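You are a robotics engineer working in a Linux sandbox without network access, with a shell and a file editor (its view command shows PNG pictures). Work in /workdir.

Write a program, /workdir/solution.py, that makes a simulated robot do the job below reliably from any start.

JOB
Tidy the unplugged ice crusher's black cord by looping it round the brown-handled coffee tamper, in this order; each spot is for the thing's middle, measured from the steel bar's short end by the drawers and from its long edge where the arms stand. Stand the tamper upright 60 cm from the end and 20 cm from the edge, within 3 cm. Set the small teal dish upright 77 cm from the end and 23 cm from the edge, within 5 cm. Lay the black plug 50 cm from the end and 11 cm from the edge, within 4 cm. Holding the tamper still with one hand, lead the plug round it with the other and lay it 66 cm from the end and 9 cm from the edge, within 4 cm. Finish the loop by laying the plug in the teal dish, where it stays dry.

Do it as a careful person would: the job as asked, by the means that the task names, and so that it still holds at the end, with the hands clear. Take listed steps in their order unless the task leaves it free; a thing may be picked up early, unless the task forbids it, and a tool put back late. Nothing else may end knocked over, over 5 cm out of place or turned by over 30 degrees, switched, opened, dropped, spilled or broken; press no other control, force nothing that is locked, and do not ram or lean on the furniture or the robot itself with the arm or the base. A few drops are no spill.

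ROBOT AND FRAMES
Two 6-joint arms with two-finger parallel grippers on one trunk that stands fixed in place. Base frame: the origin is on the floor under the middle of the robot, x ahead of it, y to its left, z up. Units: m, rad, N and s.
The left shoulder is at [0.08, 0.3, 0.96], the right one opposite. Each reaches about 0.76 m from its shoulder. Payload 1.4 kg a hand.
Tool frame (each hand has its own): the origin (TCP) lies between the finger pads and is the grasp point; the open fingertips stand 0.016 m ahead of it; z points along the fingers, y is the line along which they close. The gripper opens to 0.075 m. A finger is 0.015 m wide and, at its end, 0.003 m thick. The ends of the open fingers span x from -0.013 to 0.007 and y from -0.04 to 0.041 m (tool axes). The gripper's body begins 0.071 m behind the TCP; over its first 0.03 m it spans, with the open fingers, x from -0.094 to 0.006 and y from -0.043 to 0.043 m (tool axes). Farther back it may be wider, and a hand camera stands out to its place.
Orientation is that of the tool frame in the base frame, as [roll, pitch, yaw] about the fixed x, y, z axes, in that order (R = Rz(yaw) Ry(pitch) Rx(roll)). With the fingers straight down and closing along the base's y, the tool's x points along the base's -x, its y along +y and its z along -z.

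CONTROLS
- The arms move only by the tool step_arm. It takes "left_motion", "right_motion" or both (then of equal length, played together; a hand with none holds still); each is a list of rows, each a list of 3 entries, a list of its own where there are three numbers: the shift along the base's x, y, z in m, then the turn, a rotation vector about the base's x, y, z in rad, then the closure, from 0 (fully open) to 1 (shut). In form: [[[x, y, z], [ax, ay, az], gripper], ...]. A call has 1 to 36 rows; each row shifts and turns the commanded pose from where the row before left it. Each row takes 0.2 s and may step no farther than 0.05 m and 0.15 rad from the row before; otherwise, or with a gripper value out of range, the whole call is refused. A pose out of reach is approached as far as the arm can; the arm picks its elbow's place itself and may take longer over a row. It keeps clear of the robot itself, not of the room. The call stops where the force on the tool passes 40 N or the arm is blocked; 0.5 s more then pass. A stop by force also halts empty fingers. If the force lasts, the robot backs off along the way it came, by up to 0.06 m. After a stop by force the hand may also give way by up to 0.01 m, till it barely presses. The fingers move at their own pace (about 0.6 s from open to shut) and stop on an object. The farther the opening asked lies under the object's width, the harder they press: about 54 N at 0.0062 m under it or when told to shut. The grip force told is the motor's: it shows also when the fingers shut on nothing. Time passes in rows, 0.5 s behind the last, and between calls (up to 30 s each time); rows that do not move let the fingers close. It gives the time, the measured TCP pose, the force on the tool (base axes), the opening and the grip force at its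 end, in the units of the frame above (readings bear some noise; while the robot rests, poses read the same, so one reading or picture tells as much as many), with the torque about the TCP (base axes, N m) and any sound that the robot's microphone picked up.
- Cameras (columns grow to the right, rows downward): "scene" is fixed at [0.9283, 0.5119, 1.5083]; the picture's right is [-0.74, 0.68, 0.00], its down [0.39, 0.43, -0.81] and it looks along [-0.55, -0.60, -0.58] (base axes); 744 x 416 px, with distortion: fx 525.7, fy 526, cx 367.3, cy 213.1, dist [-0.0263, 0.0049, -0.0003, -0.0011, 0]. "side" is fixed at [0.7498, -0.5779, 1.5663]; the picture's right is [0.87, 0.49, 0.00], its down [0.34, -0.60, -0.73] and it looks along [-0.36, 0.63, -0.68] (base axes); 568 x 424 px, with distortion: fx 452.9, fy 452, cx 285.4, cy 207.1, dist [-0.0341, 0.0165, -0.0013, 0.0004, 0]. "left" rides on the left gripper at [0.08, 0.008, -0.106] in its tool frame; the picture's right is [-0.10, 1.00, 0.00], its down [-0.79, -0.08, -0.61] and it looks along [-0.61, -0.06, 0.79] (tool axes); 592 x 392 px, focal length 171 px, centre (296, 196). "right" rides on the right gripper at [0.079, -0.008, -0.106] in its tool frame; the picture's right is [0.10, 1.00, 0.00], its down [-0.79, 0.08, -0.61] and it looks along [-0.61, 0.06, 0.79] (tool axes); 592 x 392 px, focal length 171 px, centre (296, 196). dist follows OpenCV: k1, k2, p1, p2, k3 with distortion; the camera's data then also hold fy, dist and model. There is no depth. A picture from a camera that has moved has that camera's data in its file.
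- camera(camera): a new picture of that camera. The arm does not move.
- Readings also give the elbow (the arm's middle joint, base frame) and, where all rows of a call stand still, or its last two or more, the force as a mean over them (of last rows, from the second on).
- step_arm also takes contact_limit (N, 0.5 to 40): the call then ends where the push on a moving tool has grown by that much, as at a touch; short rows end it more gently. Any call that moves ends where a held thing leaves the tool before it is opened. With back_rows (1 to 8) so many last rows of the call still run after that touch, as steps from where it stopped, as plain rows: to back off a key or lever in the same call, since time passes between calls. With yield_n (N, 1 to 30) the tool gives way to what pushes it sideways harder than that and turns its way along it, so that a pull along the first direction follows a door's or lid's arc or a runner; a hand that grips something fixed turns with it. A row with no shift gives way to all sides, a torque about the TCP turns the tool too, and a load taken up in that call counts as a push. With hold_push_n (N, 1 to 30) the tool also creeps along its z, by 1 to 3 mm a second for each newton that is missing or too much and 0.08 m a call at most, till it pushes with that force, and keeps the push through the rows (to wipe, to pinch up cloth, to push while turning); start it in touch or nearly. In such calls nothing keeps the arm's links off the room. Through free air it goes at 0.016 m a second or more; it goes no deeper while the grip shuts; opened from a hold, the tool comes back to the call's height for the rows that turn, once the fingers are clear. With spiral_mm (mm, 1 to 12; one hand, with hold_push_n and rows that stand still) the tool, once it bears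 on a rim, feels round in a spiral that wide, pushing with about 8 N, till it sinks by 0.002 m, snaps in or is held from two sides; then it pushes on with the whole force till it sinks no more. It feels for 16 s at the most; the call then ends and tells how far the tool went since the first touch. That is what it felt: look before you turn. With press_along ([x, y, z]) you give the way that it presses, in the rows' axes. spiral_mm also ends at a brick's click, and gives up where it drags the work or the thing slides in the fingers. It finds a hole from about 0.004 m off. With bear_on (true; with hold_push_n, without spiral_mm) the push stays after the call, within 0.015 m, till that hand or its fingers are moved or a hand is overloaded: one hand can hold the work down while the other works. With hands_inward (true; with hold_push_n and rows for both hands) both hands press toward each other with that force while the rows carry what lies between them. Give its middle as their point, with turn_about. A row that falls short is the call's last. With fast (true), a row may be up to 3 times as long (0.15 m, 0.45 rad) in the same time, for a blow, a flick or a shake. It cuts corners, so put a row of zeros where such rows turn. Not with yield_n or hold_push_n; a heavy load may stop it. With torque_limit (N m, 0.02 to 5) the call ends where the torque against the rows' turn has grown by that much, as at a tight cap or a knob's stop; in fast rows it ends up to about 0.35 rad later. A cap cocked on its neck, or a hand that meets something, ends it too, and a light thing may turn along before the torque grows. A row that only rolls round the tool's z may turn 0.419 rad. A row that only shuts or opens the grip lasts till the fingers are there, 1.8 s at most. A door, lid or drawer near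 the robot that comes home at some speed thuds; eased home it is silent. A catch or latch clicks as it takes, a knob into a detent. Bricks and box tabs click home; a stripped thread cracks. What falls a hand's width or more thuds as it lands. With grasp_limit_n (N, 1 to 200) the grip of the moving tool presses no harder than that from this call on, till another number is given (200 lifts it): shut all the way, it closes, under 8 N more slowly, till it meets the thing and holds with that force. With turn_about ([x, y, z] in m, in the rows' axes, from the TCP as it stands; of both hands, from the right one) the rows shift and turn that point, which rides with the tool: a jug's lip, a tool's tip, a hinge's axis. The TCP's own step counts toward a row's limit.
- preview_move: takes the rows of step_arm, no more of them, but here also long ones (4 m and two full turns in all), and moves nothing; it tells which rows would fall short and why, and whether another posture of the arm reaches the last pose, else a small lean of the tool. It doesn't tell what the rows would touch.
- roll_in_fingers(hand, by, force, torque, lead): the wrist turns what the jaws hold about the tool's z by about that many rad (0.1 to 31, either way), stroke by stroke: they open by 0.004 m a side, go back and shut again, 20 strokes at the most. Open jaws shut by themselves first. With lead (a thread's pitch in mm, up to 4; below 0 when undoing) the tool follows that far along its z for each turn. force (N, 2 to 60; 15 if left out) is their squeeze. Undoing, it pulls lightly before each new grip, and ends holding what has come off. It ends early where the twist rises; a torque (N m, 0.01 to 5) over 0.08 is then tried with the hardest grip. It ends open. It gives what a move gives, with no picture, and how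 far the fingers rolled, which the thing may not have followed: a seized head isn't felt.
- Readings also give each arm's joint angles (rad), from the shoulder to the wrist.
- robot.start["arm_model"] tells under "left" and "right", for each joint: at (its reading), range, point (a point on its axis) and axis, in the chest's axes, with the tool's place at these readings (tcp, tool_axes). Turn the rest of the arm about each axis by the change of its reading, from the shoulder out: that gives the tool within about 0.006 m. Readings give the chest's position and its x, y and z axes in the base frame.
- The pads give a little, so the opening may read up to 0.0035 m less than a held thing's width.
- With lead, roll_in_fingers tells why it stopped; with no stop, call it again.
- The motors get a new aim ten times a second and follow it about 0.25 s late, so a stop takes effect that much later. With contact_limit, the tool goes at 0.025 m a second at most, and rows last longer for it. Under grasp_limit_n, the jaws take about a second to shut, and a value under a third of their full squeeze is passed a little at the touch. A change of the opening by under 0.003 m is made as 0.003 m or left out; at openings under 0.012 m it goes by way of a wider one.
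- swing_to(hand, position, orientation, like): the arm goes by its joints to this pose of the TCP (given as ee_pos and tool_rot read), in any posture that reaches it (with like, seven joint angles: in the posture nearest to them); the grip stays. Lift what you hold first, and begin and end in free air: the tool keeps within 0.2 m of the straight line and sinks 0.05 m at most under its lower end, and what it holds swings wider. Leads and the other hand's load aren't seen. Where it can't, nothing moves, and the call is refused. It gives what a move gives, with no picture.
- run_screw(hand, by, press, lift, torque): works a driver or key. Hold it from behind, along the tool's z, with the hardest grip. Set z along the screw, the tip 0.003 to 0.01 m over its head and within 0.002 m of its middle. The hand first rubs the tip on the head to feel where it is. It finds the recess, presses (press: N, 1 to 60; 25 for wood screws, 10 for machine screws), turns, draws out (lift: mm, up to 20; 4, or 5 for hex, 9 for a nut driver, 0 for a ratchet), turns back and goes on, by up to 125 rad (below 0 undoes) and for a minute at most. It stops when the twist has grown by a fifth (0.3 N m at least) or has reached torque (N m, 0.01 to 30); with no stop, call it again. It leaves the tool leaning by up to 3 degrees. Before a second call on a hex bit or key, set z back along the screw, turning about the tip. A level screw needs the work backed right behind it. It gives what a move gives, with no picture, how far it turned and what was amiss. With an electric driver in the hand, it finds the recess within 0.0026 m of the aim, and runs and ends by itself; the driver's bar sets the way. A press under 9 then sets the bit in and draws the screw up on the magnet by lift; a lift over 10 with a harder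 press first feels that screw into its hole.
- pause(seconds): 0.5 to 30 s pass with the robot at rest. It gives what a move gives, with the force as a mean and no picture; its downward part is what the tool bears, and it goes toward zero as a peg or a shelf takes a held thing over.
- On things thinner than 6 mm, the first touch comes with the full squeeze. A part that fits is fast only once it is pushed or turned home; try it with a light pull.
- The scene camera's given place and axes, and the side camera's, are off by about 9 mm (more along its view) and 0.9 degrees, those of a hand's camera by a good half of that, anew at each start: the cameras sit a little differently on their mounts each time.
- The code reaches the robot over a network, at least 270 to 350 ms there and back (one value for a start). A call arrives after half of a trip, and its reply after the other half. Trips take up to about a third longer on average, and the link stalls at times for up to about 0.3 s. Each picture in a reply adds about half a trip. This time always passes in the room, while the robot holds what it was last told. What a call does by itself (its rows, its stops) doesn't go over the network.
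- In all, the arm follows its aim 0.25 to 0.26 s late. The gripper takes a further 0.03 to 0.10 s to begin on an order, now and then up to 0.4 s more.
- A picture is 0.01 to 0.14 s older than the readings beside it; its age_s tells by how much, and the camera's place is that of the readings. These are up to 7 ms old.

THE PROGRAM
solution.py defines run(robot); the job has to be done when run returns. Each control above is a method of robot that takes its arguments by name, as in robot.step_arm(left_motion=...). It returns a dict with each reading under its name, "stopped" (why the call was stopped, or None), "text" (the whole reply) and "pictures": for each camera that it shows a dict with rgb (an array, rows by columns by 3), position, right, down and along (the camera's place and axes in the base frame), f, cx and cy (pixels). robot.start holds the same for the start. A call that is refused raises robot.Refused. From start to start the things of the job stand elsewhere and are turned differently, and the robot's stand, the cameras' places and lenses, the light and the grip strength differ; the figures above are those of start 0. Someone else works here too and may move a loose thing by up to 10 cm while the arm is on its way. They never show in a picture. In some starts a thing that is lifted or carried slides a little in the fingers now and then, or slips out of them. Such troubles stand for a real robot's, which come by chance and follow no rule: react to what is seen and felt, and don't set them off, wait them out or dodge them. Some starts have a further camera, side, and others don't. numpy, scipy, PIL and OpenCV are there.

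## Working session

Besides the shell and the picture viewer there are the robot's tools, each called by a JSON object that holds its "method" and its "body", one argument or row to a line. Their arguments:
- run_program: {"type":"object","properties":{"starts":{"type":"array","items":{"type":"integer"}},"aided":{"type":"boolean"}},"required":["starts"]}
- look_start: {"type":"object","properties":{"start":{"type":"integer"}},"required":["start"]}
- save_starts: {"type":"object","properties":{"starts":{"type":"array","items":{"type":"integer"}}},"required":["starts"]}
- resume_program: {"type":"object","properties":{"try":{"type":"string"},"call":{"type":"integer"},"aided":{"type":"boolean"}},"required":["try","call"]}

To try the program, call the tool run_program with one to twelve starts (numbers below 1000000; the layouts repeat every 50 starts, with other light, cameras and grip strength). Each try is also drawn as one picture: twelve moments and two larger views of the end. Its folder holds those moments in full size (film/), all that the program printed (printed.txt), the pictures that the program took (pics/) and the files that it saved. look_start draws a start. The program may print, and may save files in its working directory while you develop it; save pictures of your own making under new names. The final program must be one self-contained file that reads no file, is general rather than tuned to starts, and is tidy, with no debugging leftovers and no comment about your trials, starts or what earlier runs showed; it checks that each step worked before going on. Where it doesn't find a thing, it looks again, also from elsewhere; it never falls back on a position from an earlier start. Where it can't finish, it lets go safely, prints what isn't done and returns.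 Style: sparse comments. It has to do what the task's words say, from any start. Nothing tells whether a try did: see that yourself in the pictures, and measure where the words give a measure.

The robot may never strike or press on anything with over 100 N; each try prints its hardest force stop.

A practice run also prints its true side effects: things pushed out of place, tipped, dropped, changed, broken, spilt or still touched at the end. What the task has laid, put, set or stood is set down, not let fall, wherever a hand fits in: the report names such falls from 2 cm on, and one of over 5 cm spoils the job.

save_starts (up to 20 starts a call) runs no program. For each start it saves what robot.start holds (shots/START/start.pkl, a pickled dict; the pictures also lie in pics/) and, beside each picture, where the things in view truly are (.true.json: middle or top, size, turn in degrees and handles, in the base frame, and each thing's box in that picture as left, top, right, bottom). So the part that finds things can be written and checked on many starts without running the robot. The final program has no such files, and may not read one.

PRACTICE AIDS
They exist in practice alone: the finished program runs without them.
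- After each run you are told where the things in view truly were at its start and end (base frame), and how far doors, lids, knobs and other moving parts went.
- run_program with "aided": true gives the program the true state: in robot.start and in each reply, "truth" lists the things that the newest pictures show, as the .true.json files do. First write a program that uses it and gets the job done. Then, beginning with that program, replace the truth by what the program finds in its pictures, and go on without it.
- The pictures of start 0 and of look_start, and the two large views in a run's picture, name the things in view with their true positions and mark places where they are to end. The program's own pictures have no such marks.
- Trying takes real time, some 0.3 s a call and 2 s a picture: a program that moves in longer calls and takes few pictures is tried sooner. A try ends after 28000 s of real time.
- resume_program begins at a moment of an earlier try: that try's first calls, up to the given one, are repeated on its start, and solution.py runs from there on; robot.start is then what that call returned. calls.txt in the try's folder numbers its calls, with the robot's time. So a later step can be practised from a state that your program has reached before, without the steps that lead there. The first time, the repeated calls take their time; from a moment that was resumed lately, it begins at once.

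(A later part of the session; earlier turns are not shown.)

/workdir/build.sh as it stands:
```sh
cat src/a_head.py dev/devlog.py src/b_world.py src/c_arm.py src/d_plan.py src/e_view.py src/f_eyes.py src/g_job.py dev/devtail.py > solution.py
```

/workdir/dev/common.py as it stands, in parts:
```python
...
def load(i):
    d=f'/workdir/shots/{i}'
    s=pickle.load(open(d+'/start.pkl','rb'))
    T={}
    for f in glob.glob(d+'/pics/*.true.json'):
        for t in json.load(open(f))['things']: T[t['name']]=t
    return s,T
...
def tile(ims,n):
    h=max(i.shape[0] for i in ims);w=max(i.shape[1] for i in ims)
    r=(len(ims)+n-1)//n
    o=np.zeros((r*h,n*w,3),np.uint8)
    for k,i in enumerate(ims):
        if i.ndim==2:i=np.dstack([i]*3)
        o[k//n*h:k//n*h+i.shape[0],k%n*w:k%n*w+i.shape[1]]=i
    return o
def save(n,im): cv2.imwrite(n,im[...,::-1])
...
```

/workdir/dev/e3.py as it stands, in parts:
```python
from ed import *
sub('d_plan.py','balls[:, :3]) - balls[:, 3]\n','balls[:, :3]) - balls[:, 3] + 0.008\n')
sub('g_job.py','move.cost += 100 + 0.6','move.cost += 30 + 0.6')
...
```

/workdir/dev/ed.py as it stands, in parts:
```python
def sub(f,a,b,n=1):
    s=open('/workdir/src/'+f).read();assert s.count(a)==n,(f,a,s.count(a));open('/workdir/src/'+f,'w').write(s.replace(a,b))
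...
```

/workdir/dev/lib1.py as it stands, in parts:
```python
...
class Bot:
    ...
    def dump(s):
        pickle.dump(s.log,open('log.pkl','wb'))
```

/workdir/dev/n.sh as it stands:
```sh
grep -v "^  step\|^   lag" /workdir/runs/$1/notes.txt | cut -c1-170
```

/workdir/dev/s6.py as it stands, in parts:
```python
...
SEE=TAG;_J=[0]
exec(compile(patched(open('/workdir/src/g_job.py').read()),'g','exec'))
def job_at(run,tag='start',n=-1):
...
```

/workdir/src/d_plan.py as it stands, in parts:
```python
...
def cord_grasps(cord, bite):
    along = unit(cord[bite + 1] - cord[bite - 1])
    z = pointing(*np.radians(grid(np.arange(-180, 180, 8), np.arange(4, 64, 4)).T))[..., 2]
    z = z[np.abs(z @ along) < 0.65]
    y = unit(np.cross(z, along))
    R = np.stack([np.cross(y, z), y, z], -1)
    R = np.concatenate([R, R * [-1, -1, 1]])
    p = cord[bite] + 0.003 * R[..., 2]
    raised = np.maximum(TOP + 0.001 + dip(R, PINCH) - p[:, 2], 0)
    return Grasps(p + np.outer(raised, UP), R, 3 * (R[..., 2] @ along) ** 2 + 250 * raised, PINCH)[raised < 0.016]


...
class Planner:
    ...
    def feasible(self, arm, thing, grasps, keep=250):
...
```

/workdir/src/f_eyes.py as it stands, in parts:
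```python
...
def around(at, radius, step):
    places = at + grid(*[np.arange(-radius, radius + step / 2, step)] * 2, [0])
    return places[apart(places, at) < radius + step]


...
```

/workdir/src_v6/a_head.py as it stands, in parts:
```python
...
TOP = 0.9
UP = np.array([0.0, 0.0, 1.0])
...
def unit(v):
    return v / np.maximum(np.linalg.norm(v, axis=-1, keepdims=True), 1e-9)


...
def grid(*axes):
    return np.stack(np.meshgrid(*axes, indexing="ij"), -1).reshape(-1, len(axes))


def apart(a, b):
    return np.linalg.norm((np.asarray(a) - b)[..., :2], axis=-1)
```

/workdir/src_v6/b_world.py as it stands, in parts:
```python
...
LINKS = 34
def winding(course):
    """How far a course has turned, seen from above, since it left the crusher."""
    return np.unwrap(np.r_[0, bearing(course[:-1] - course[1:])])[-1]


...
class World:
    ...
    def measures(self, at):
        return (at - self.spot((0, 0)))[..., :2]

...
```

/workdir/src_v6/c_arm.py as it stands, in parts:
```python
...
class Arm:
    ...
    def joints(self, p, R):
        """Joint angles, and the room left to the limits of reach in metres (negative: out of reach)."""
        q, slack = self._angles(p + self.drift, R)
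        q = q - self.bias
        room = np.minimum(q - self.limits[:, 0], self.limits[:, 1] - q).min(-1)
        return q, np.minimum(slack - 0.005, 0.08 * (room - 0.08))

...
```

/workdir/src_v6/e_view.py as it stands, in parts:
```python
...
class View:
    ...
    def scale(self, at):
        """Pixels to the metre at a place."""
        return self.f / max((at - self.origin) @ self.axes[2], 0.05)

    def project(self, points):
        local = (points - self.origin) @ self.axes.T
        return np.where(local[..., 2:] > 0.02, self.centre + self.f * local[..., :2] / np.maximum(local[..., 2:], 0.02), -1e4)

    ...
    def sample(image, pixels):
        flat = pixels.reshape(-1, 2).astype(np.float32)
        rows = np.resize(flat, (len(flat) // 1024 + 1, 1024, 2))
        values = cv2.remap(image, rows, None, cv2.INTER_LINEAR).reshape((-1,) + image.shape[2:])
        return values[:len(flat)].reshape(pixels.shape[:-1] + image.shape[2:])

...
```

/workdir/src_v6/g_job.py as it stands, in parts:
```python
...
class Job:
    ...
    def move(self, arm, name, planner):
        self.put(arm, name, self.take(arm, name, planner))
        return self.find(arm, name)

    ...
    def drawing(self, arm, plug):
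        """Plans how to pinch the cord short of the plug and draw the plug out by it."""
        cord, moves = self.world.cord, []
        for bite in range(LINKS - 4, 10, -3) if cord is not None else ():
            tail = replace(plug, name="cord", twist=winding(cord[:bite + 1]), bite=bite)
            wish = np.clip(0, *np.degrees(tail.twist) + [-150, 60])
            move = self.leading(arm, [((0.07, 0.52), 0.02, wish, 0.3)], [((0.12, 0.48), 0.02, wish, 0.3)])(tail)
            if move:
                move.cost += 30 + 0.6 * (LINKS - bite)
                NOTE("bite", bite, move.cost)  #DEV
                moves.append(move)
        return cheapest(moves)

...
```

```bash
cd /workdir && cat dev/zc.py; cat dev/sc.py; cat dev/saw.py
```

```text
# zc.py RUN:tags ... : hand views re-aimed at the plug, upright
from pp import *
ims=[];S=int(os.environ.get('S',256));R=float(os.environ.get('R',.16));N=int(os.environ.get('N',99))
for a in sys.argv[1:]:
    run,_,flt=a.partition(':');run=os.path.basename(glob.glob(f'/workdir/runs/*{run}')[-1]);n=0
    L=pickle.load(open(f'/workdir/runs/{run}/log.pkl','rb'));C=pickle.load(open(f'/workdir/runs/{run}/cal.pkl','rb'));at=None
    ks=[k for p in flt.split(',') if p[:1].isdigit() for k in range(int(p.split('-')[0]),int(p.split('-')[-1])+1)]
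    for k,e in enumerate(L):
        t=[t for t in e[1].get('truth') or [] if t['name']=='ice crusher plug']
        s=[s for s in C.get(k,{}).get('saw',[]) if s['name']=='plug' and s['score']>.3]
        at=np.array(t[0]['centre']) if t else s[-1]['at']+.02*UP if s else at
        if k not in C or at is None or not(k in ks or e[0] in flt.split(',')): continue
        n+=1
        if n>N: break
        p=next(iter(e[1]['pictures'].values()));v=C[k];w=View(dict(p,position=v['origin'],right=v['axes'][0],down=v['axes'][1],along=v['axes'][2]))
        d=np.linalg.norm(at-w.origin);ray=(at-w.origin)/d;side=unit(np.cross(ray,unit(UP+[.7,0,0])));dn=np.cross(ray,side);r=min(R,.7*d)
        g=grid(np.linspace(-r*.75,r*.75,S*3//4),np.linspace(-r,r,S));q=w.project(at+g@np.array([dn,side])).reshape(-1,S,2).astype(np.float32)
        im=(255*(cv2.remap(p['rgb'],q,None,cv2.INTER_CUBIC)/255.)**.7).astype(np.uint8)
        if not os.environ.get('BARE'):
          for s in v['saw']:
            if s['course'] is not None:
                c=s['course']-w.origin;c=c*(d/(c@ray))[:,None]
                for x,y in zip(c@side,c@dn): cv2.circle(im,(int(S/2+x/r*S/2),int(S*3/8+y/r*S/2)),1,(255,0,255),-1)
        cv2.putText(im,f"{run[9:]} {k} {e[0]}",(2,11),0,.4,(255,255,0),1);ims.append(im)
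save('/workdir/view/m.png',tile(ims,1280//S))
# sc.py RUN[:tagfilter]... : enlarged crops round the cord from the scene pictures (and steep hand views with H=1)
from pp import *
ims=[];S=int(os.environ.get('S',210))
for a in sys.argv[1:]:
    run,_,flt=a.partition(':');run=glob.glob(f'/workdir/runs/*{run}')[-1]
    L=pickle.load(open(run+'/log.pkl','rb'));C=pickle.load(open(run+'/cal.pkl','rb'));c=None
    for k,e in enumerate(L):
        for t in e[1].get('truth') or []:
            if t['name']=='steel bar top': c=np.array([t['top'][0]-.375,t['top'][1]-1.143,TOP])
    if c is None: c=np.array(json.load(open(run+'/origin.json'))+[TOP])
    for k,e in enumerate(L):
        if k==0 or flt and not any(e[0].startswith(f) or f==str(k) for f in flt.split(',')): continue
        cam,p=next(iter(e[1]['pictures'].items()))
        if cam=='scene' and not os.environ.get('H'):
            q=proj(p,c+[.18,.56,.03])[0];r=.27*p['f']/np.linalg.norm(c+[.18,.56,.03]-p['position'])
            im=cv2.warpAffine(p['rgb'],np.array([[S/r/2,0,S/2-q[0]*S/r/2],[0,S/r/2,S*.42-q[1]*S/r/2]]),(S,int(S*.84)),flags=cv2.INTER_CUBIC)
        elif cam!='scene' and os.environ.get('H') and k in C and (C[k]['origin'][2]>1.12 or str(k) in flt.split(',')):
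            v=C[k];w=View(dict(p,position=v['origin'],right=v['axes'][0],down=v['axes'][1],along=v['axes'][2]))
            P=c+grid(np.linspace(.38,-.04,int(S*.76)),np.linspace(.85,.3,S),[.01]);im=View.sample(p['rgb'],w.project(P).reshape(-1,S,2))
        else: continue
        im=(255*(im/255.)**.7).astype(np.uint8);cv2.putText(im,f"{k} {e[0]}",(2,11),0,.4,(255,255,0),1);ims.append(im)
save('/workdir/view/m.png',tile(ims,1280//S))
# saw.py RUN KSPEC [ncol]: hand pictures with what the program found in them
from pp import *
run=sys.argv[1];L=pickle.load(open(f'/workdir/runs/{run}/log.pkl','rb'));C=pickle.load(open(f'/workdir/runs/{run}/cal.pkl','rb'))
ks=[k for p in sys.argv[2].split(',') for k in (range(int(p.split('-')[0]),int(p.split('-')[1])+1) if '-' in p[1:] else [int(p)%len(L)]) if k<len(L)]
ims=[];sc=float(os.environ.get('SC',.85))
for k in ks:
    cam,pic=next(iter(L[k][1]['pictures'].items()))
    im=(255*(pic['rgb']/255.)**.7).astype(np.uint8)
    if k in C:
        c=C[k];w=View(dict(pic,position=c['origin'],right=c['axes'][0],down=c['axes'][1],along=c['axes'][2]));im=cv2.resize(im,None,fx=sc,fy=sc,interpolation=cv2.INTER_CUBIC);txt=''
        dot=lambda q,col:cv2.circle(im,tuple(np.round(((q+.5)*sc-.5)*16).astype(int)),12,col,-1,cv2.LINE_AA,4)
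        for s in c['saw']:
            txt+=f" {s['name']} {s['score']:.2f}"
            if s['score']<=0.05: continue
            if s['name']=='plug':
                for q,g in zip(*[a[0] for a in PLUG.template(w,s['middle'][None],s['axes'][None])]):
                    if abs(g).sum()>0: dot(q,(0,255,0))
            else:
                for parts in SHAPES[s['name']]:
                    for q in w.outline([p+s['at'] for p in parts],24)[0]: dot(q,(0,255,255))
            if s['course'] is not None:
                for q in w.project(s['course']): dot(q,(255,0,255))
        im=im[::-1,::-1].copy()
    else:
        if os.environ.get('NOSCENE'): continue
        txt='';im=cv2.resize(im[60:360,130:583] if cam=='scene' else im,(int(592*sc),int(392*sc)))
    cv2.putText(im,f"{k} {cam} {L[k][0]}{txt}",(3,14),0,.5,(255,255,0),1);ims.append(im)
save('/workdir/view/m.png',tile(ims,int(sys.argv[3]) if len(sys.argv)>3 else 3))
```

```bash
cd /workdir/dev && export OMP_NUM_THREADS=1; S=420 N=3 python3 zc.py 245:start 204:start 246:start; cat > s10.py <<'E'
from s6 import *
j=job_at(sys.argv[1]);pl=j.things['plug'];c=j.world.cord
print((1000*np.c_[j.world.measures(c),c[:,2]-TOP]).round()[::3].astype(int).tolist());print('base',j.world.measures(j.right.base),j.world.measures(j.left.base))
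for bite in range(LINKS-4,10,-3):
    tail=replace(pl,name='cord',twist=winding(c[:bite+1]),bite=bite);g=cord_grasps(c,bite);n0=len(g.p);r=j.right.joints(g.p,g.R)[1]
    f=j.plan.feasible(j.right,tail,g);print(bite,round(np.degrees(tail.twist)),n0,(r>0).sum(),r.max(initial=-1).round(3),len(f.p),apart(c[bite],j.right.base).round(3))
E
python3 s10.py 245; python3 s10.py 204
```

```text
[[319, 535, 37], [302, 563, 22], [283, 593, 12], [253, 611, 10], [218, 603, 6], [194, 576, 6], [202, 543, 3], [233, 526, 3], [269, 519, 3], [304, 511, 10], [329, 491, 26], [335, 456, 33]]
base [-0.3948  0.393 ] [-0.3948  0.993 ]
30 131 1086 0 -0.008 0 0.73
27 159 488 0 -0.014 0 0.708
24 170 0 0 -1.0 0 0.676
21 170 0 0 -1.0 0 0.642
18 125 0 0 -1.0 0 0.616
15 60 132 0 -0.013 0 0.617
12 25 124 0 -0.028 0 0.648
[[313, 515, 40], [281, 528, 30], [248, 537, 40], [237, 513, 62], [247, 481, 77], [268, 454, 88], [293, 428, 94], [312, 398, 88], [329, 373, 70], [343, 351, 45], [331, 360, 14], [322, 393, 4]]
base [-0.3447  0.4431] [-0.3447  1.0431]
30 -61 554 6 0.025 0 0.681
27 107 330 3 0.003 0 0.694
24 122 922 16 0.034 11 0.678
21 122 1056 30 0.044 27 0.658
18 131 1174 24 0.055 24 0.638
15 131 1178 36 0.078 35 0.613
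12 112 1070 86 0.083 71 0.593
```

View /workdir/view/m.png

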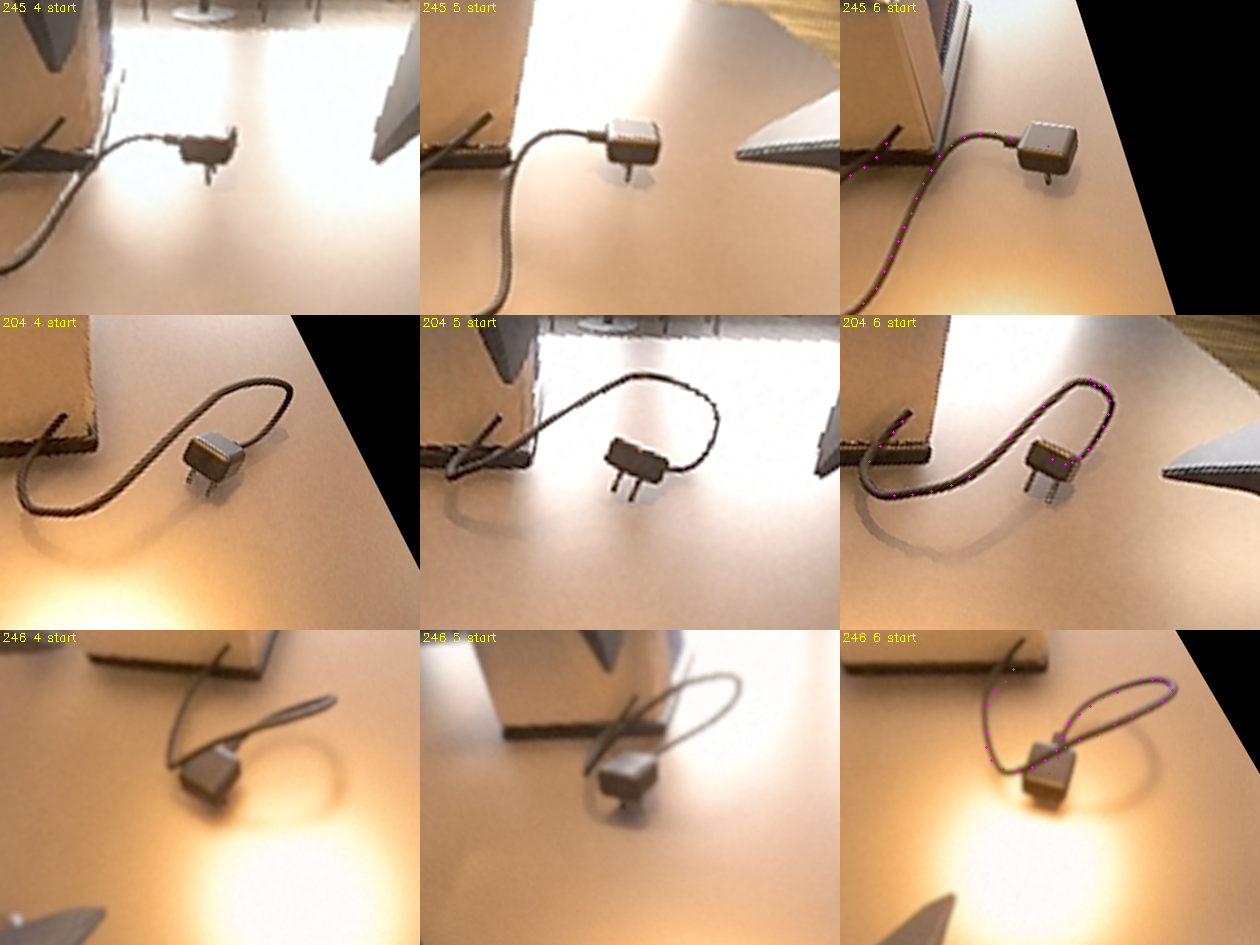

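```bash
cd /workdir/dev && export OMP_NUM_THREADS=1; python3 - <<'E'
from ed import *
sub('d_plan.py','z = z[np.abs(z @ along) < 0.65]','z = z[np.abs(z @ along) < 0.75]')
sub('d_plan.py','[raised < 0.016]','[raised < 0.022]')
sub('g_job.py','''                move.cost += 30 + 0.6 * (LINKS - bite)
''','''                move.cost += 30 + 0.6 * (LINKS - bite)
                move.p[0, 2] -= 0.007 * (cord[bite, 2] < TOP + 0.012)
''')
E
python3 s10.py 245; python3 s6.py 203 204 245 246
```

```text
[[319, 535, 37], [302, 563, 22], [283, 593, 12], [253, 611, 10], [218, 603, 6], [194, 576, 6], [202, 543, 3], [233, 526, 3], [269, 519, 3], [304, 511, 10], [329, 491, 26], [335, 456, 33]]
base [-0.3948  0.393 ] [-0.3948  0.993 ]
30 131 1182 0 -0.008 0 0.73
27 159 1192 0 -0.003 0 0.708
24 170 400 0 -0.023 0 0.676
21 170 400 1 0.009 1 0.642
18 125 408 0 -0.028 0 0.616
15 60 710 3 0.022 3 0.617
12 25 690 3 0.006 3 0.648
203 321 (np.float64(38.8), 0.005, np.float64(-70.0), array([0.13, 0.53])) 1s [(27, 46), (24, 39), (21, 39), (18, 43), (12, 49)]
204 -47 (np.float64(39.6), 0.005, np.float64(-90.0), array([0.11, 0.52])) 1s [(24, 40), (21, 40), (18, 43), (15, 44), (12, 44)]
245 75 (np.float64(48.6), 0.005, np.float64(-30.0), array([0.22, 0.41])) 0s [(21, 52), (15, 49)]
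246 342 (np.float64(38.4), 0.005, np.float64(-100.0), array([0.14, 0.52])) 0s [(27, 43), (24, 38), (21, 39), (18, 41), (15, 46)]
```

```bash
cd /workdir && sh build.sh
```

```text
(no output)
```

{"method": "run_program", "body": {
  "starts": [254,295,296],
  "aided": true
}}

```text
start 254: the program ran to its end; ended at 570 s after 320 calls; force stops 1, the hardest at 40 N; side effects: none; picture: runs/031_start254/film.png
truly, at the start (base frame, m): coffee tamper middle [0.46, 0.002, 0.944], turned 57.0 degrees; steel bar top top [0.78, 0.4, 0.9], turned -90.0 degrees; olive dish middle [0.466, 0.233, 0.918], turned 33.0 degrees; ice crusher plug middle [0.698, -0.321, 0.919], turned 42.0 degrees; copper jigger middle [0.5, -0.45, 0.943], turned 90.0 degrees; spoon drawer middle [0.623, -0.45, 0.722], slid to 0.0 (shut 0.0, open 0.46); ice maker flap middle [0.391, 0.615, 0.671], turned to -0.0 degrees (shut 0.0, open 95.0); ice crusher cord middle [0.702, -0.291, 0.951]
truly, at the end (base frame, m): coffee tamper middle [0.608, -0.145, 0.944], turned 66.0 degrees; steel bar top top [0.78, 0.4, 0.9], turned -90.0 degrees; olive dish middle [0.635, 0.033, 0.918], turned 54.0 degrees; ice crusher plug middle [0.637, 0.032, 0.93], turned 127.0 degrees; copper jigger middle [0.5, -0.45, 0.943], turned 90.0 degrees; ice crusher cord middle [0.616, -0.12, 0.947]; lid middle [0.512, 0.278, 0.711], turned -89.0 degrees
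truly, parts that move: spoon drawer slides from 0 (shut) to 460 (open) mm: 0 at the start, 0 to 0 on the way, 0 at the end; ice maker flap turns from 0 (shut) to 95 (open) degrees: -0 at the start, -0 to -0 on the way, -0 at the end; ice crusher hopper drawer slides from 0 (shut) to 170 (open) mm: 0 at the start, 0 to 0 on the way, 0 at the end; ice crusher switch turns from 0 (shut) to 44 (open) degrees: -0 at the start, -0 to -0 on the way, -0 at the end
start [301 421] th -46 true [293 422  19]
hand0 [121 435] th 190 true [117 436  18]
carry fell short
hand1 [ 62 471] th 138 true [ 55 471  18]
hand2 [ 69 765] th 11 true [ 64 765  18]
bend [ 89 591] th 16 true [ 85 593  18]
arch [215 626] 90
S3 [118 507] th -2 true [115 511  18]
S4 [ 85 657] th -26 true [ 85 656  18]
S5 [234 780] th -96 true [232 775  30] tamper [203 598] dish [230 776]

start 295: the program ran to its end; ended at 641 s after 350 calls; force stops 0; side effects: none; picture: runs/031_start295/film.png
truly, at the start (base frame, m): coffee tamper middle [0.511, 0.079, 0.944], turned 90.0 degrees; olive dish middle [0.664, 0.219, 0.918], turned 102.0 degrees; ice crusher plug middle [0.776, -0.278, 0.921], turned 164.0 degrees; copper jigger middle [0.55, -0.4, 0.943], turned 90.0 degrees; spoon drawer middle [0.673, -0.4, 0.722], slid to 0.0 (shut 0.0, open 0.46); ice crusher cord middle [0.726, -0.15, 0.913]; ice maker flap middle [0.441, 0.665, 0.671], turned to -0.0 degrees (shut 0.0, open 95.0); juice cupboard door middle [0.46, 0.139, 0.474], turned to 0.0 degrees (shut 0.0, open 105.0)
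truly, at the end (base frame, m): coffee tamper middle [0.659, -0.09, 0.944], turned 81.0 degrees; steel bar top top [0.83, 0.45, 0.9], turned -90.0 degrees; olive dish middle [0.681, 0.081, 0.918], turned 70.0 degrees; ice crusher plug middle [0.679, 0.083, 0.926], turned -98.0 degrees; copper jigger middle [0.55, -0.4, 0.943], turned 90.0 degrees
truly, parts that move: spoon drawer slides from 0 (shut) to 460 (open) mm: 0 at the start, 0 to 0 on the way, 0 at the end; ice maker flap turns from 0 (shut) to 95 (open) degrees: -0 at the start, -0 to -0 on the way, -0 at the end; juice cupboard door turns from 0 (shut) to 105 (open) degrees: 0 at the start, 0 to 0 on the way, 0 at the end; ice crusher hopper drawer slides from 0 (shut) to 170 (open) mm: 0 at the start, 0 to 0 on the way, 0 at the end; ice crusher switch turns from 0 (shut) to 44 (open) degrees: -0 at the start, -0 to -0 on the way, -0 at the end
start [323 411] th 74 true [321 415  21]
hand0 [320 411] th 73 true [321 415  21]
hand1 [305 423] th 70 true [303 427  21]
hand2 [198 478] th 35 true [195 481  21]
hand3 [ 74 741] th -59 true [ 75 747  21]
bend [ 85 598] th -40 true [ 83 599  20]
carry d pose is now the measured one
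arch [227 615] 90
S3 [112 494] th -26 true [111 500  21]
S4 [ 76 666] th -54 true [ 73 666  19]
S5 [224 779] th -96 true [224 776  26] tamper [204 603] dish [226 774]

start 296: the program ran to its end; ended at 840 s after 436 calls; force stops 0; side effects: none; picture: runs/031_start296/film.png
truly, at the start (base frame, m): coffee tamper middle [0.457, -0.013, 0.944], turned -147.0 degrees; steel bar top top [0.78, 0.5, 0.9], turned -90.0 degrees; olive dish middle [0.465, 0.239, 0.918], turned 66.0 degrees; ice crusher plug middle [0.617, -0.135, 0.921], turned 73.0 degrees; copper jigger middle [0.5, -0.35, 0.943], turned 90.0 degrees; spoon drawer middle [0.623, -0.35, 0.722], slid to 0.0 (shut 0.0, open 0.46); ice crusher cord middle [0.657, -0.147, 0.952]; juice cupboard door middle [0.41, 0.189, 0.474], turned to 0.0 degrees (shut 0.0, open 105.0)
truly, at the end (base frame, m): coffee tamper middle [0.616, -0.037, 0.944], turned -154.0 degrees; steel bar top top [0.78, 0.5, 0.9], turned -90.0 degrees; olive dish middle [0.629, 0.133, 0.918], turned 61.0 degrees; ice crusher plug middle [0.638, 0.131, 0.928], turned 104.0 degrees; copper jigger middle [0.5, -0.35, 0.943], turned 90.0 degrees; lid middle [0.515, 0.288, 0.711], turned -92.0 degrees
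truly, parts that move: spoon drawer slides from 0 (shut) to 460 (open) mm: 0 at the start, 0 to 0 on the way, 0 at the end; juice cupboard door turns from 0 (shut) to 105 (open) degrees: 0 at the start, 0 to 0 on the way, 0 at the end; ice crusher hopper drawer slides from 0 (shut) to 170 (open) mm: 0 at the start, 0 to 0 on the way, 0 at the end
start [214 509] th 343 true [212 508  21]
hand0 [169 476] th 278 true [167 479  16]
hand1 [ 78 520] th 135 true [ 75 523  20]
hand2 [ 78 760] th 25 true [ 75 763  20]
bend [101 584] th -208 true [ 95 584  24]
missed plug 0.0003
arch [232 599] 74
Stopped: the left hand can't move the plug
Not done: lay it in the dish
S3 [116 510] th 125 true [112 510  19]
S4 [102 658] th -49 true [ 98 658  18]
S5 [263 562] th -48 true [233 774  28] tamper [211 606] dish [224 776]
```

```bash
cd /workdir/dev && export OMP_NUM_THREADS=1; grep -n -B12 -A6 "force" ../runs/031_start254/notes.txt | cut -c1-200 | head -60; sh n.sh 031_start296 | sed -n '/== bend/,$p' | grep -v "^twists\|^lips" | head -120
```

```text
236-bite 18 40.172
237-twists [ -0.  -0. -10. -10.] lean [0. 0. 0. 0.] 2.986
238-bite 15 44.386
239-way fails
240-way fails
241-plan plug right 10.957 tilt 20.0 y [-0.768  0.633  0.097]
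242-  step right 9 t 190.8 [0.4633, -0.2823, 0.9867] F [-9.4, -0.8, -4.2] w 0.075 0.1 
243-saw 28 plug 0.48 [ 60 469] was [ 62 471] 138 err [ 3. -3.]
244-  step right 3 t 193.3 [0.4634, -0.2822, 0.9868] F [-6.5, -0.1, -3.6] w 0.075 0.1 
245-  step right 4 t 194.9 [0.4724, -0.2718, 0.9578] F [0.7, -0.9, 1.4] w 0.075 0.0 
246-  step right 3 t 196.3 [0.472, -0.2649, 0.9267] F [2.6, -1.0, 5.3] w 0.075 0.0 
247-  step right 1 t 197.3 [0.4717, -0.2653, 0.926] F [-3.6, -1.2, 4.0] w 0.075 0.1 
248:  step right 3 t 198.5 [0.4737, -0.2637, 0.934] F [-8.0, -1.0, -1.2] w 0.04 59.2 stopped in row 1 (right hand): the force on the tool passed its limit at 40 N (the readings are from after the stop
249-  step right 2 t 200.2 [0.4734, -0.2651, 0.9468] F [-6.4, -0.1, -4.3] w 0.04 59.2  stops so far: 1, the hardest at 40 N
250-  step right 5 t 202.1 [0.4729, -0.2632, 0.9527] F [4.3, -0.6, 0.2] w 0.04 58.4  stops so far: 1, the hardest at 40 N
251-   lag [-0.     0.    -0.006]
252-  step right 5 t 203.9 [0.4633, -0.2631, 0.9525] F [9.5, 0.0, 1.5] w 0.04 58.6  stops so far: 1, the hardest at 40 N
253-   lag [-0.001  0.001 -0.006]
254-  step right 5 t 205.8 [0.4568, -0.2633, 0.9524] F [7.6, 0.3, 0.9] w 0.04 59.0  stops so far: 1, the hardest at 40 N
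== bend call 128
poke [-10.  36.] 0.025
plan plug left 1.157 tilt 48.0 y [-0.633  0.772  0.052]
saw 34 plug 0.48 [ 77 762] was [ 78 760] 38 err [ 1. -1.]
over 0.014
lag [0.022 0.038 0.004] [-0.017 -0.007 -0.   ] None
saw 39 plug 0.38 [104 582] was [ 91 578] -45 err [ 8. -2.]
saw 41 plug 0.45 [ 97 584] was [104 582] -193 err [1. 0.]
cord 0.36 -196 plug -193
saw 41 plug 0.45 [ 97 584] was None -193 err [1. 0.]
saw 42 plug 0.49 [ 96 585] was [ 97 584] -194 err [0. 1.]
cord 0.29 -188 plug -194
saw 42 plug 0.49 [ 96 585] was None -194 err [0. 1.]
saw 43 plug 0.44 [ 96 586] was [ 96 585] -201 err [-0.  2.]
cord 0.3 -220 plug -201
saw 43 plug 0.44 [ 96 586] was None -201 err [-0.  2.]
saw 44 plug 0.39 [101 584] was [ 96 586] -208 err [ 4. -0.]
cord 0.36 -204 plug -208
saw 44 plug 0.39 [101 584] was None -208 err [ 4. -0.]
bend [101 584] th -208 true [ 95 584  24]
== tamper call 183
plan tamper left 0.022 tilt 54.0 y [0.848 0.53  0.   ]
saw 46 tamper 0.38 [227 853] was [228 856]  err [2. 0.]
saw 49 tamper 0.43 [204 599] was [204 597]  err [4. 3.]
== dish call 200
plan dish left 0.002 tilt 24.0 y [ 0.859 -0.312  0.407]
saw 50 dish 0.44 [ 65 882] was [ 60 879]  err [4. 0.]
saw 53 dish 0.49 [225 773] was [226 776]  err [ 3. -1.]
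== S3 call 217
plan plug right 3.923 tilt 48.0 y [0.634 0.77  0.067]
saw 54 plug 0.31 [105 604] was [101 584] -270 err [ 4. -2.]
plan plug right 11.19 tilt 28.0 y [0.247 0.966 0.077]
saw 55 plug 0.4 [103 605] was [105 604] -272 err [ 2. -1.]
saw 58 plug 0.31 [100 465] was [116 497] -238 err [1. 0.]
S3 [100 465] th -238 true [ 98 465  20]
plan plug right 4.489 tilt 32.0 y [0.78  0.617 0.104]
saw 60 plug 0.35 [105 436] was [100 465] -218 err [ 2. -2.]
plan plug right 9.339 tilt 16.0 y [-0.715  0.669 -0.205]
saw 61 plug 0.43 [108 432] was [105 436] -197 err [ 2. -1.]
saw 63 plug 0.32 [ 93 405] was [108 432] -230 err [1. 1.]
plan plug right 4.201 tilt 36.0 y [ 0.89   0.454 -0.038]
saw 64 plug 0.28 [ 87 386] was [ 93 405] -141 err [ 3. -4.]
saw 65 plug 0.25 [ -7 453] was [ 93 405] -268 err [-81.  45.]
saw 66 plug 0.34 [ 72 407] was [ 93 405] -197 err [-2. -1.]
plan plug right 2.941 tilt 28.0 y [ 0.373  0.889 -0.266]
saw 67 plug 0.51 [ 75 407] was [ 72 407] -200 err [ 1. -1.]
saw 70 plug 0.34 [ 71 430] was [119 512] -53 err [ 0. -2.]
S3 [ 71 430] th -53 true [ 69 432  20]
plan plug right 0.427 tilt 52.0 y [ 0.779  0.624 -0.06 ]
saw 72 plug 0.52 [ 73 431] was [ 71 430] -57 err [ 3. -1.]
saw 75 plug 0.5 [113 511] was [121 512] -51 err [-0.  1.]
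S3 [113 511] th -51 true [112 510  19]
saw 78 plug 0.39 [116 509] was [113 511] -52 err [ 2. -1.]
cord 0.47 132 plug -52
saw 78 plug 0.39 [116 509] was None -52 err [ 2. -1.]
S3 [116 510] th 125 true [112 510  19]
saw 78 tamper 0.37 [203 598] was [204 599]  err [3. 2.]
saw 78 dish 0.53 [223 777] was [225 773]  err [1. 3.]
wrap 106.0 0.003
== S4 call 323
hold gap 0.016 [ 0.252 -0.878 -0.407]
hold gap 0.028 [ 0.252 -0.878 -0.407]
hold gap 0.027 [ 0.302 -0.83  -0.469]
plan tamper left 4.095 tilt 66.0 y [ 0.776  0.434 -0.457]
saw 80 tamper 0.45 [201 599] was [203 598]  err [2. 3.]
aim [0.07  0.653]
plan plug right 5.271 tilt 12.0 y [-0.809 -0.574 -0.126]
saw 82 plug 0.52 [113 510] was [116 510] 127 err [-0.  0.]
saw 85 plug 0.33 [ 41 663] was [ 70 653] -72 err [ 1. 26.]
S4 [ 41 663] th -72 true [ 38 637  18]
plan plug right 0.809 tilt 56.0 y [-0.937 -0.04  -0.346]
saw 87 plug 0.32 [ 39 638] was [ 41 663] -7 err [-0.  1.]
plan plug right 2.935 tilt 52.0 y [-0.995  0.094 -0.014]
saw 88 plug 0.45 [ 40 631] was [ 39 638] 1 err [ 0. -6.]
saw 91 plug 0.53 [106 660] was [ 95 654] -53 err [5. 2.]
S4 [106 660] th -53 true [ 99 658  18]
saw 94 plug 0.46 [102 658] was [106 660] -49 err [3. 0.]
cord 0.57 -44 plug -49
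saw 94 plug 0.46 [102 658] was None -49 err [3. 0.]
S4 [102 658] th -49 true [ 98 658  18]
saw 94 tamper 0.33 [207 598] was [201 599]  err [6. 1.]
saw 94 dish 0.57 [225 776] was [223 777]  err [3. 2.]
wrap 176.0 0.024
== S5 call 394
plan plug left 3.942 tilt 56.0 y [ 0.325  0.937 -0.125]
saw 96 plug 0.31 [ 99 660] was [102 658] -43 err [-1.  2.]
saw 99 tamper 0.45 [217 610] was [207 598]  err [4. 4.]
saw 100 tamper 0.34 [216 606] was [217 610]  err [4. 0.]
saw 100 dish 0.35 [234 775] was [225 776]  err [ 9. -1.]
rim 0.415 0.446
rim 0.465 0.433
S5 [228 775] th -83 true [233 774  28] tamper [211 606] dish [224 776]
saw 105 plug 0.29 [224 767] was [228 775] -80 err [-10.  -7.]
saw 106 plug 0.31 [282 610] was [228 775] -67 err [  48. -164.]
cord 0.44 -516 plug -67
saw 106 plug 0.31 [282 610] was None -67 err [  48. -164.]
saw 107 plug 0.31 [263 562] was [282 610] -48 err [  29. -212.]
cord 0.3 44 plug -48
saw 107 plug 0.31 [263 562] was None -48 err [  29. -212.]
saw 108 plug 0.26 [253 549] was [263 562] -14 err [  19. -225.]
S5 [263 562] th -48 true [233 774  28] tamper [211 606] dish [224 776]
way fails
way fails
```

```bash
cd /workdir/dev && export OMP_NUM_THREADS=1; S=255 python3 sc.py 296
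```

```text
(no output)
```

View /workdir/view/m.png

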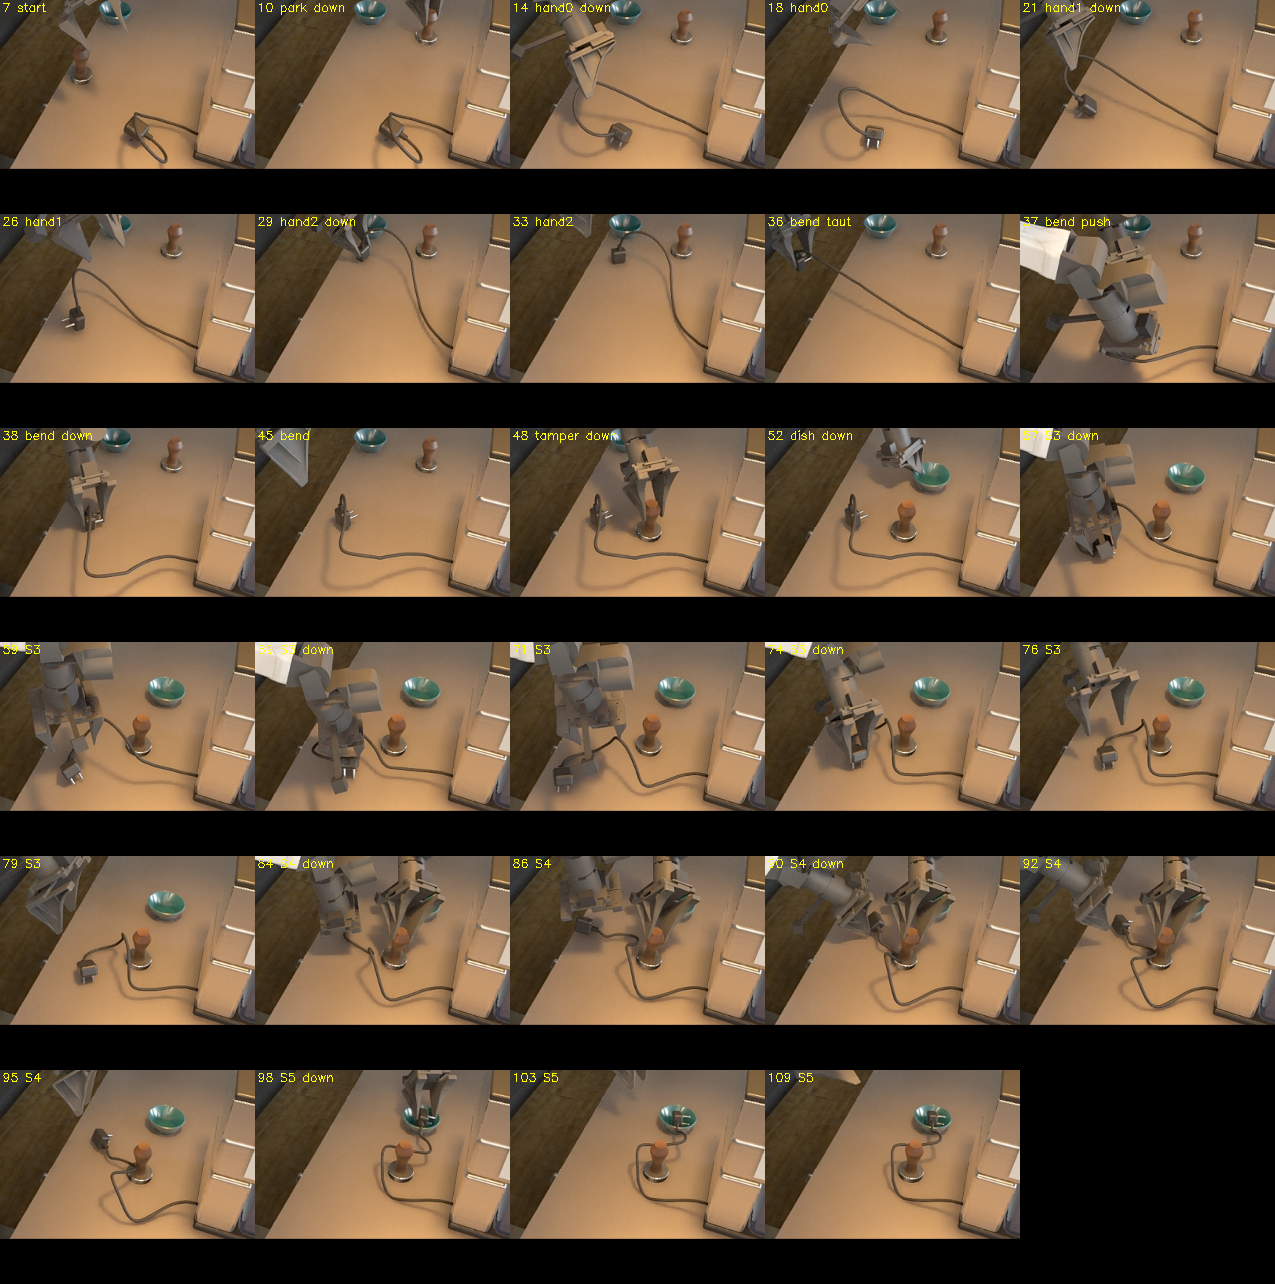

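```bash
cd /workdir/dev && export OMP_NUM_THREADS=1; cat > s11.py <<'E'
from pp import *
rows=[];ims=[]
for run in sorted(glob.glob('/workdir/runs/02[6-9]_*')+glob.glob('/workdir/runs/03*')):
    try: L=pickle.load(open(run+'/log.pkl','rb'));C=pickle.load(open(run+'/cal.pkl','rb'))
    except Exception: continue
    dish=None;down=False
    for k,e in enumerate(L):
        T={t['name']:t for t in e[1].get('truth') or []}
        if e[0]=='S5 down': down=True
        if k not in C: continue
        for s in C[k]['saw']:
            if s['name']=='dish' and s['score']>.22: dish=s['at']
        if dish is None or e[0] not in('S3','S4','S5') or 'olive dish' not in T: continue
        p=next(iter(e[1]['pictures'].values()));v=C[k];w=View(dict(p,position=v['origin'],right=v['axes'][0],down=v['axes'][1],along=v['axes'][2]));w.clear=np.unpackbits(v['clear']).reshape(392,592).astype(np.float32)
        if unit(dish-w.origin)[2]>-.7 or w.sample(w.clear,w.project(around(dish+.03*UP,.05,.01))).mean()<.9: continue
        pl=T.get('ice crusher plug');inside=bool(pl and apart(pl['centre'],np.array(T['olive dish']['centre']))<.03)
        if not pl and down: continue
        ray=unit(dish+.03*UP-w.origin);g=grid(*[np.linspace(-.07,.07,64)]*2,[.03]);im=w.sample(p['rgb'],w.project(dish+g).reshape(64,64,2))[::-1,::-1]
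        rows.append(dict(run=run[-3:],k=k,inside=inside,im=im,sh=w.sample(w.shade,w.project(dish+g).reshape(64,64,2))))
pickle.dump(rows,open('/tmp/dish.pkl','wb'));print(len(rows),sum(r['inside'] for r in rows))
seen=set();out=[]
for ins in(True,False):
  for r in rows:
    if r['inside']==ins and (r['run'],ins) not in seen: seen.add((r['run'],ins));im=cv2.resize((255*(r['im']/255.)**.7).astype(np.uint8),(106,106),interpolation=cv2.INTER_CUBIC);cv2.putText(im,r['run'],(2,11),0,.4,(255,255,0),1);out.append(im)
save('/workdir/view/m.png',tile(out,12))
E
python3 s11.py
```

```text
32 27
```

View /workdir/view/m.png

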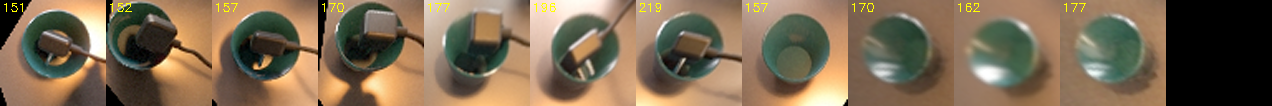

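```bash
cd /workdir/dev && export OMP_NUM_THREADS=1; python3 - <<'E'
s=open('s11.py').read()
s=s.replace(" or 'olive dish' not in T: continue",": continue").replace(">-.7 or",">-.55 or")
s=s.replace("""pl=T.get('ice crusher plug');inside=bool(pl and apart(pl['centre'],np.array(T['olive dish']['centre']))<.03)
        if not pl and down: continue""","""inside=down
        if w.scale(dish)<400 or down and (run[-3:] in('154','246') or np.linalg.norm(w.origin-dish)<.2): continue""")
s=s.replace("rows.append(dict(","rows.append(dict(steep=ray[2],")
open('s11.py','w').write(s)
E
python3 s11.py; cat > s12.py <<'E'
from pp import *
rows=pickle.load(open('/tmp/dish.pkl','rb'));r=np.hypot(*grid(*[np.linspace(-.07,.07,64)]*2).T).reshape(64,64)
F=[]
for x in rows:
    red=x['sh'][...,0]-x['sh'][...,1];top=np.median(red[(r>.055)&(r<.07)]);wall=np.percentile(red[(r>.025)&(r<.04)],30);lum=x['sh'][...,1];lt=np.median(lum[(r>.055)&(r<.07)])
    rel=(red-wall)/(top-wall)
    F.append((x['inside'],np.percentile(rel[r<.02],60),((rel>.55)&(r<.028)).sum()/(r<.028).sum(),np.percentile(lum[r<.028],8)-np.median(lum[(r>.025)&(r<.04)]),top-wall))
F=np.array(F)
for j in range(1,5): print(j,'in',np.percentile(F[F[:,0]==1,j],[0,3,10,50,100]).round(2),'out',np.percentile(F[F[:,0]==0,j],[0,50,90,97,100]).round(2))
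E
python3 s12.py
```

```text
99 74
1 in [-0.84 -0.14  0.23  0.77  3.  ] out [0.02 0.28 0.36 0.4  0.43]
2 in [0.02 0.04 0.14 0.57 0.88] out [0.   0.04 0.16 0.18 0.19]
3 in [-0.98 -0.91 -0.87 -0.73 -0.25] out [-0.38 -0.31 -0.21 -0.18 -0.12]
4 in [0.03 0.12 0.18 0.35 0.75] out [0.28 0.45 0.62 0.65 0.68]
```

View /workdir/view/m.png

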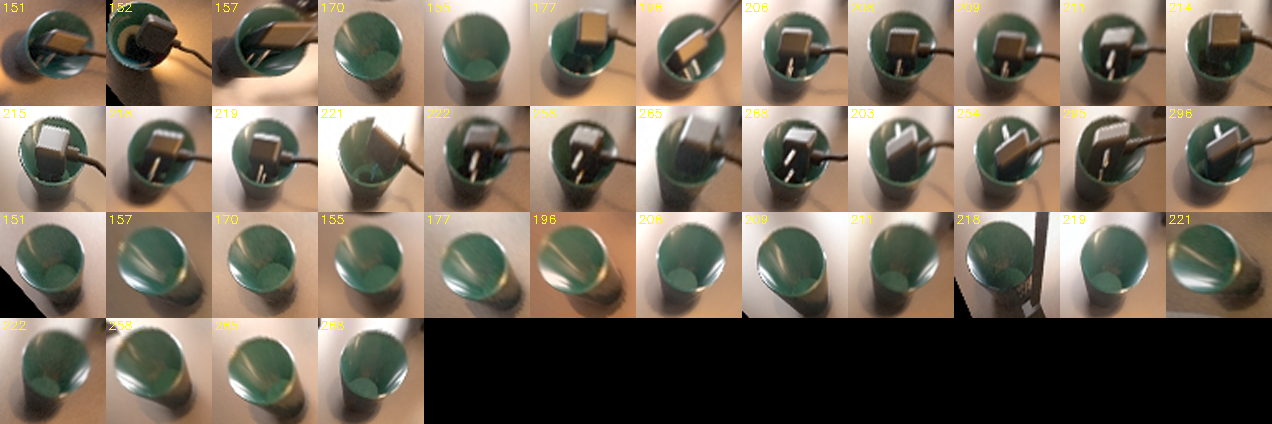

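```bash
cd /workdir/dev && export OMP_NUM_THREADS=1; cat >> s12.py <<'E'
print([(x['run'],x['k'],round(f[3],2),round(f[2],2)) for x,f in zip(rows,F) if x['inside'] and f[3]>-.58])
G=[]
for x in rows:
    lum=x['sh'][...,1];G.append((np.percentile(lum[r<.03],8)-np.median(lum[r<.04]),np.percentile(lum[r<.03],8)-np.median(lum[(r>.03)&(r<.04)]),np.percentile(lum[r<.03],4)-np.percentile(lum[(r>.03)&(r<.04)],40)))
G=np.array(G)
for j in range(3): print(np.sort(G[F[:,0]==1,j])[-16:].round(2),np.sort(G[F[:,0]==0,j])[:3].round(2))
E
python3 s12.py | tail -5
```

```text
 -0.23 -0.23 -0.22 -0.22] [-0.36 -0.32 -0.3 ]
[-0.6  -0.6  -0.55 -0.54 -0.54 -0.5  -0.5  -0.5  -0.46 -0.42 -0.37 -0.32
 -0.32 -0.28 -0.28 -0.27] [-0.39 -0.38 -0.38]
[-0.59 -0.54 -0.53 -0.5  -0.5  -0.49 -0.47 -0.46 -0.4  -0.36 -0.34 -0.32
 -0.32 -0.32 -0.3  -0.29] [-0.4  -0.39 -0.39]
```

```bash
cd /workdir/dev && export OMP_NUM_THREADS=1; python3 s12.py | tail -8 | head -3 | sed 's/np.float64//g'
```

```text
4 in [0.03 0.12 0.18 0.35 0.75] out [0.28 0.45 0.62 0.65 0.68]
[('152', 78, (-0.47), (0.6)), ('152', 81, (-0.42), (0.63)), ('152', 83, (-0.52), (0.34)), ('152', 84, (-0.57), (0.65)), ('152', 88, (-0.57), (0.68)), ('152', 91, (-0.47), (0.82)), ('170', 69, (-0.25), (0.02)), ('170', 72, (-0.34), (0.48)), ('170', 76, (-0.36), (0.11)), ('170', 80, (-0.42), (0.15)), ('155', 75, (-0.27), (0.04)), ('155', 76, (-0.3), (0.03)), ('155', 85, (-0.25), (0.05)), ('155', 86, (-0.3), (0.05)), ('196', 102, (-0.54), (0.88)), ('218', 59, (-0.56), (0.68)), ('221', 62, (-0.47), (0.41)), ('221', 63, (-0.45), (0.16))]
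[-0.48 -0.46 -0.44 -0.38 -0.36 -0.36 -0.36 -0.34 -0.31 -0.29 -0.26 -0.23
```

```bash
cd /workdir/runs && for f in $(grep -l "left the tool" 02*/notes.txt 03*/notes.txt 01*/notes.txt 2>/dev/null); do echo "## $f"; awk '/^==/{tag=$2} /^plan/{pl=$2" "$3} /step/{ if ($0 ~ /left the tool/) {print tag, pl, "grip:",g, "| at:", $5,$6,$7,$8} if (prevw>0.07 && $14+0<0.06) g=$5" "$6$7$8; prevw=$14+0 }' $f; done; ls -d 02[6-9]* 03* | wc -l
```

```text
## 021_start0/notes.txt
tamper tamper left grip: 168.4 [0.5547,0.3382,0.9664] | at: 180.5 [0.6613, -0.0891, 1.0046]
## 021_start10/notes.txt
hand0 plug right grip: 54.6 [0.6771,-0.2632,0.9345] | at: 70.0 [0.4156, 0.0082, 0.9623]
## 024_start101/notes.txt
park tamper left grip: 48.1 [0.4149,0.1052,0.9731] | at: 52.6 [0.4721, 0.1789, 0.9973]
## 024_start108/notes.txt
hand0 plug right grip: 89.0 [0.6147,-0.1075,0.9146] | at: 98.0 [0.5335, -0.1395, 0.9505]
## 026_start170/notes.txt
S5 plug left grip: 507.4 [0.5199,-0.0639,0.9246] | at: 512.0 [0.5295, -0.0482, 0.9721]
## 027_start153/notes.txt
hand1 plug right grip: 92.0 [0.5181,0.0959,0.9737] | at: 193.5 [0.5326, -0.1373, 0.9517]
## 027_start155/notes.txt
S5 plug left grip: 576.0 [0.4874,-0.029,0.9185] | at: 580.1 [0.4994, -0.0167, 0.9709]
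S5 plug left grip: 624.4 [0.4861,-0.0243,0.9213] | at: 628.0 [0.5037, -0.0048, 0.9701]
## 027_start177/notes.txt
hand0 plug right grip: 85.4 [0.6668,-0.3517,0.9316] | at: 99.4 [0.5606, -0.3416, 0.9632]
## 028_start209/notes.txt
tamper tamper left grip: 245.4 [0.5774,0.1693,0.9554] | at: 250.7 [0.569, 0.0408, 0.9811]
## 028_start214/notes.txt
hand0 plug right grip: 87.7 [0.5969,-0.3416,0.9342] | at: 119.1 [0.4658, 0.0495, 0.9668]
## 031_start295/notes.txt
S4 plug right grip: 513.4 [0.5785,-0.1936,0.9453] | at: 521.2 [0.5004, -0.0421, 0.9523]
## 019_start5/notes.txt
hand2 plug right grip: 123.7 [0.4605,-0.2383,0.9229] | at: 129.5 [0.4328, -0.1834, 0.9354]
30
```

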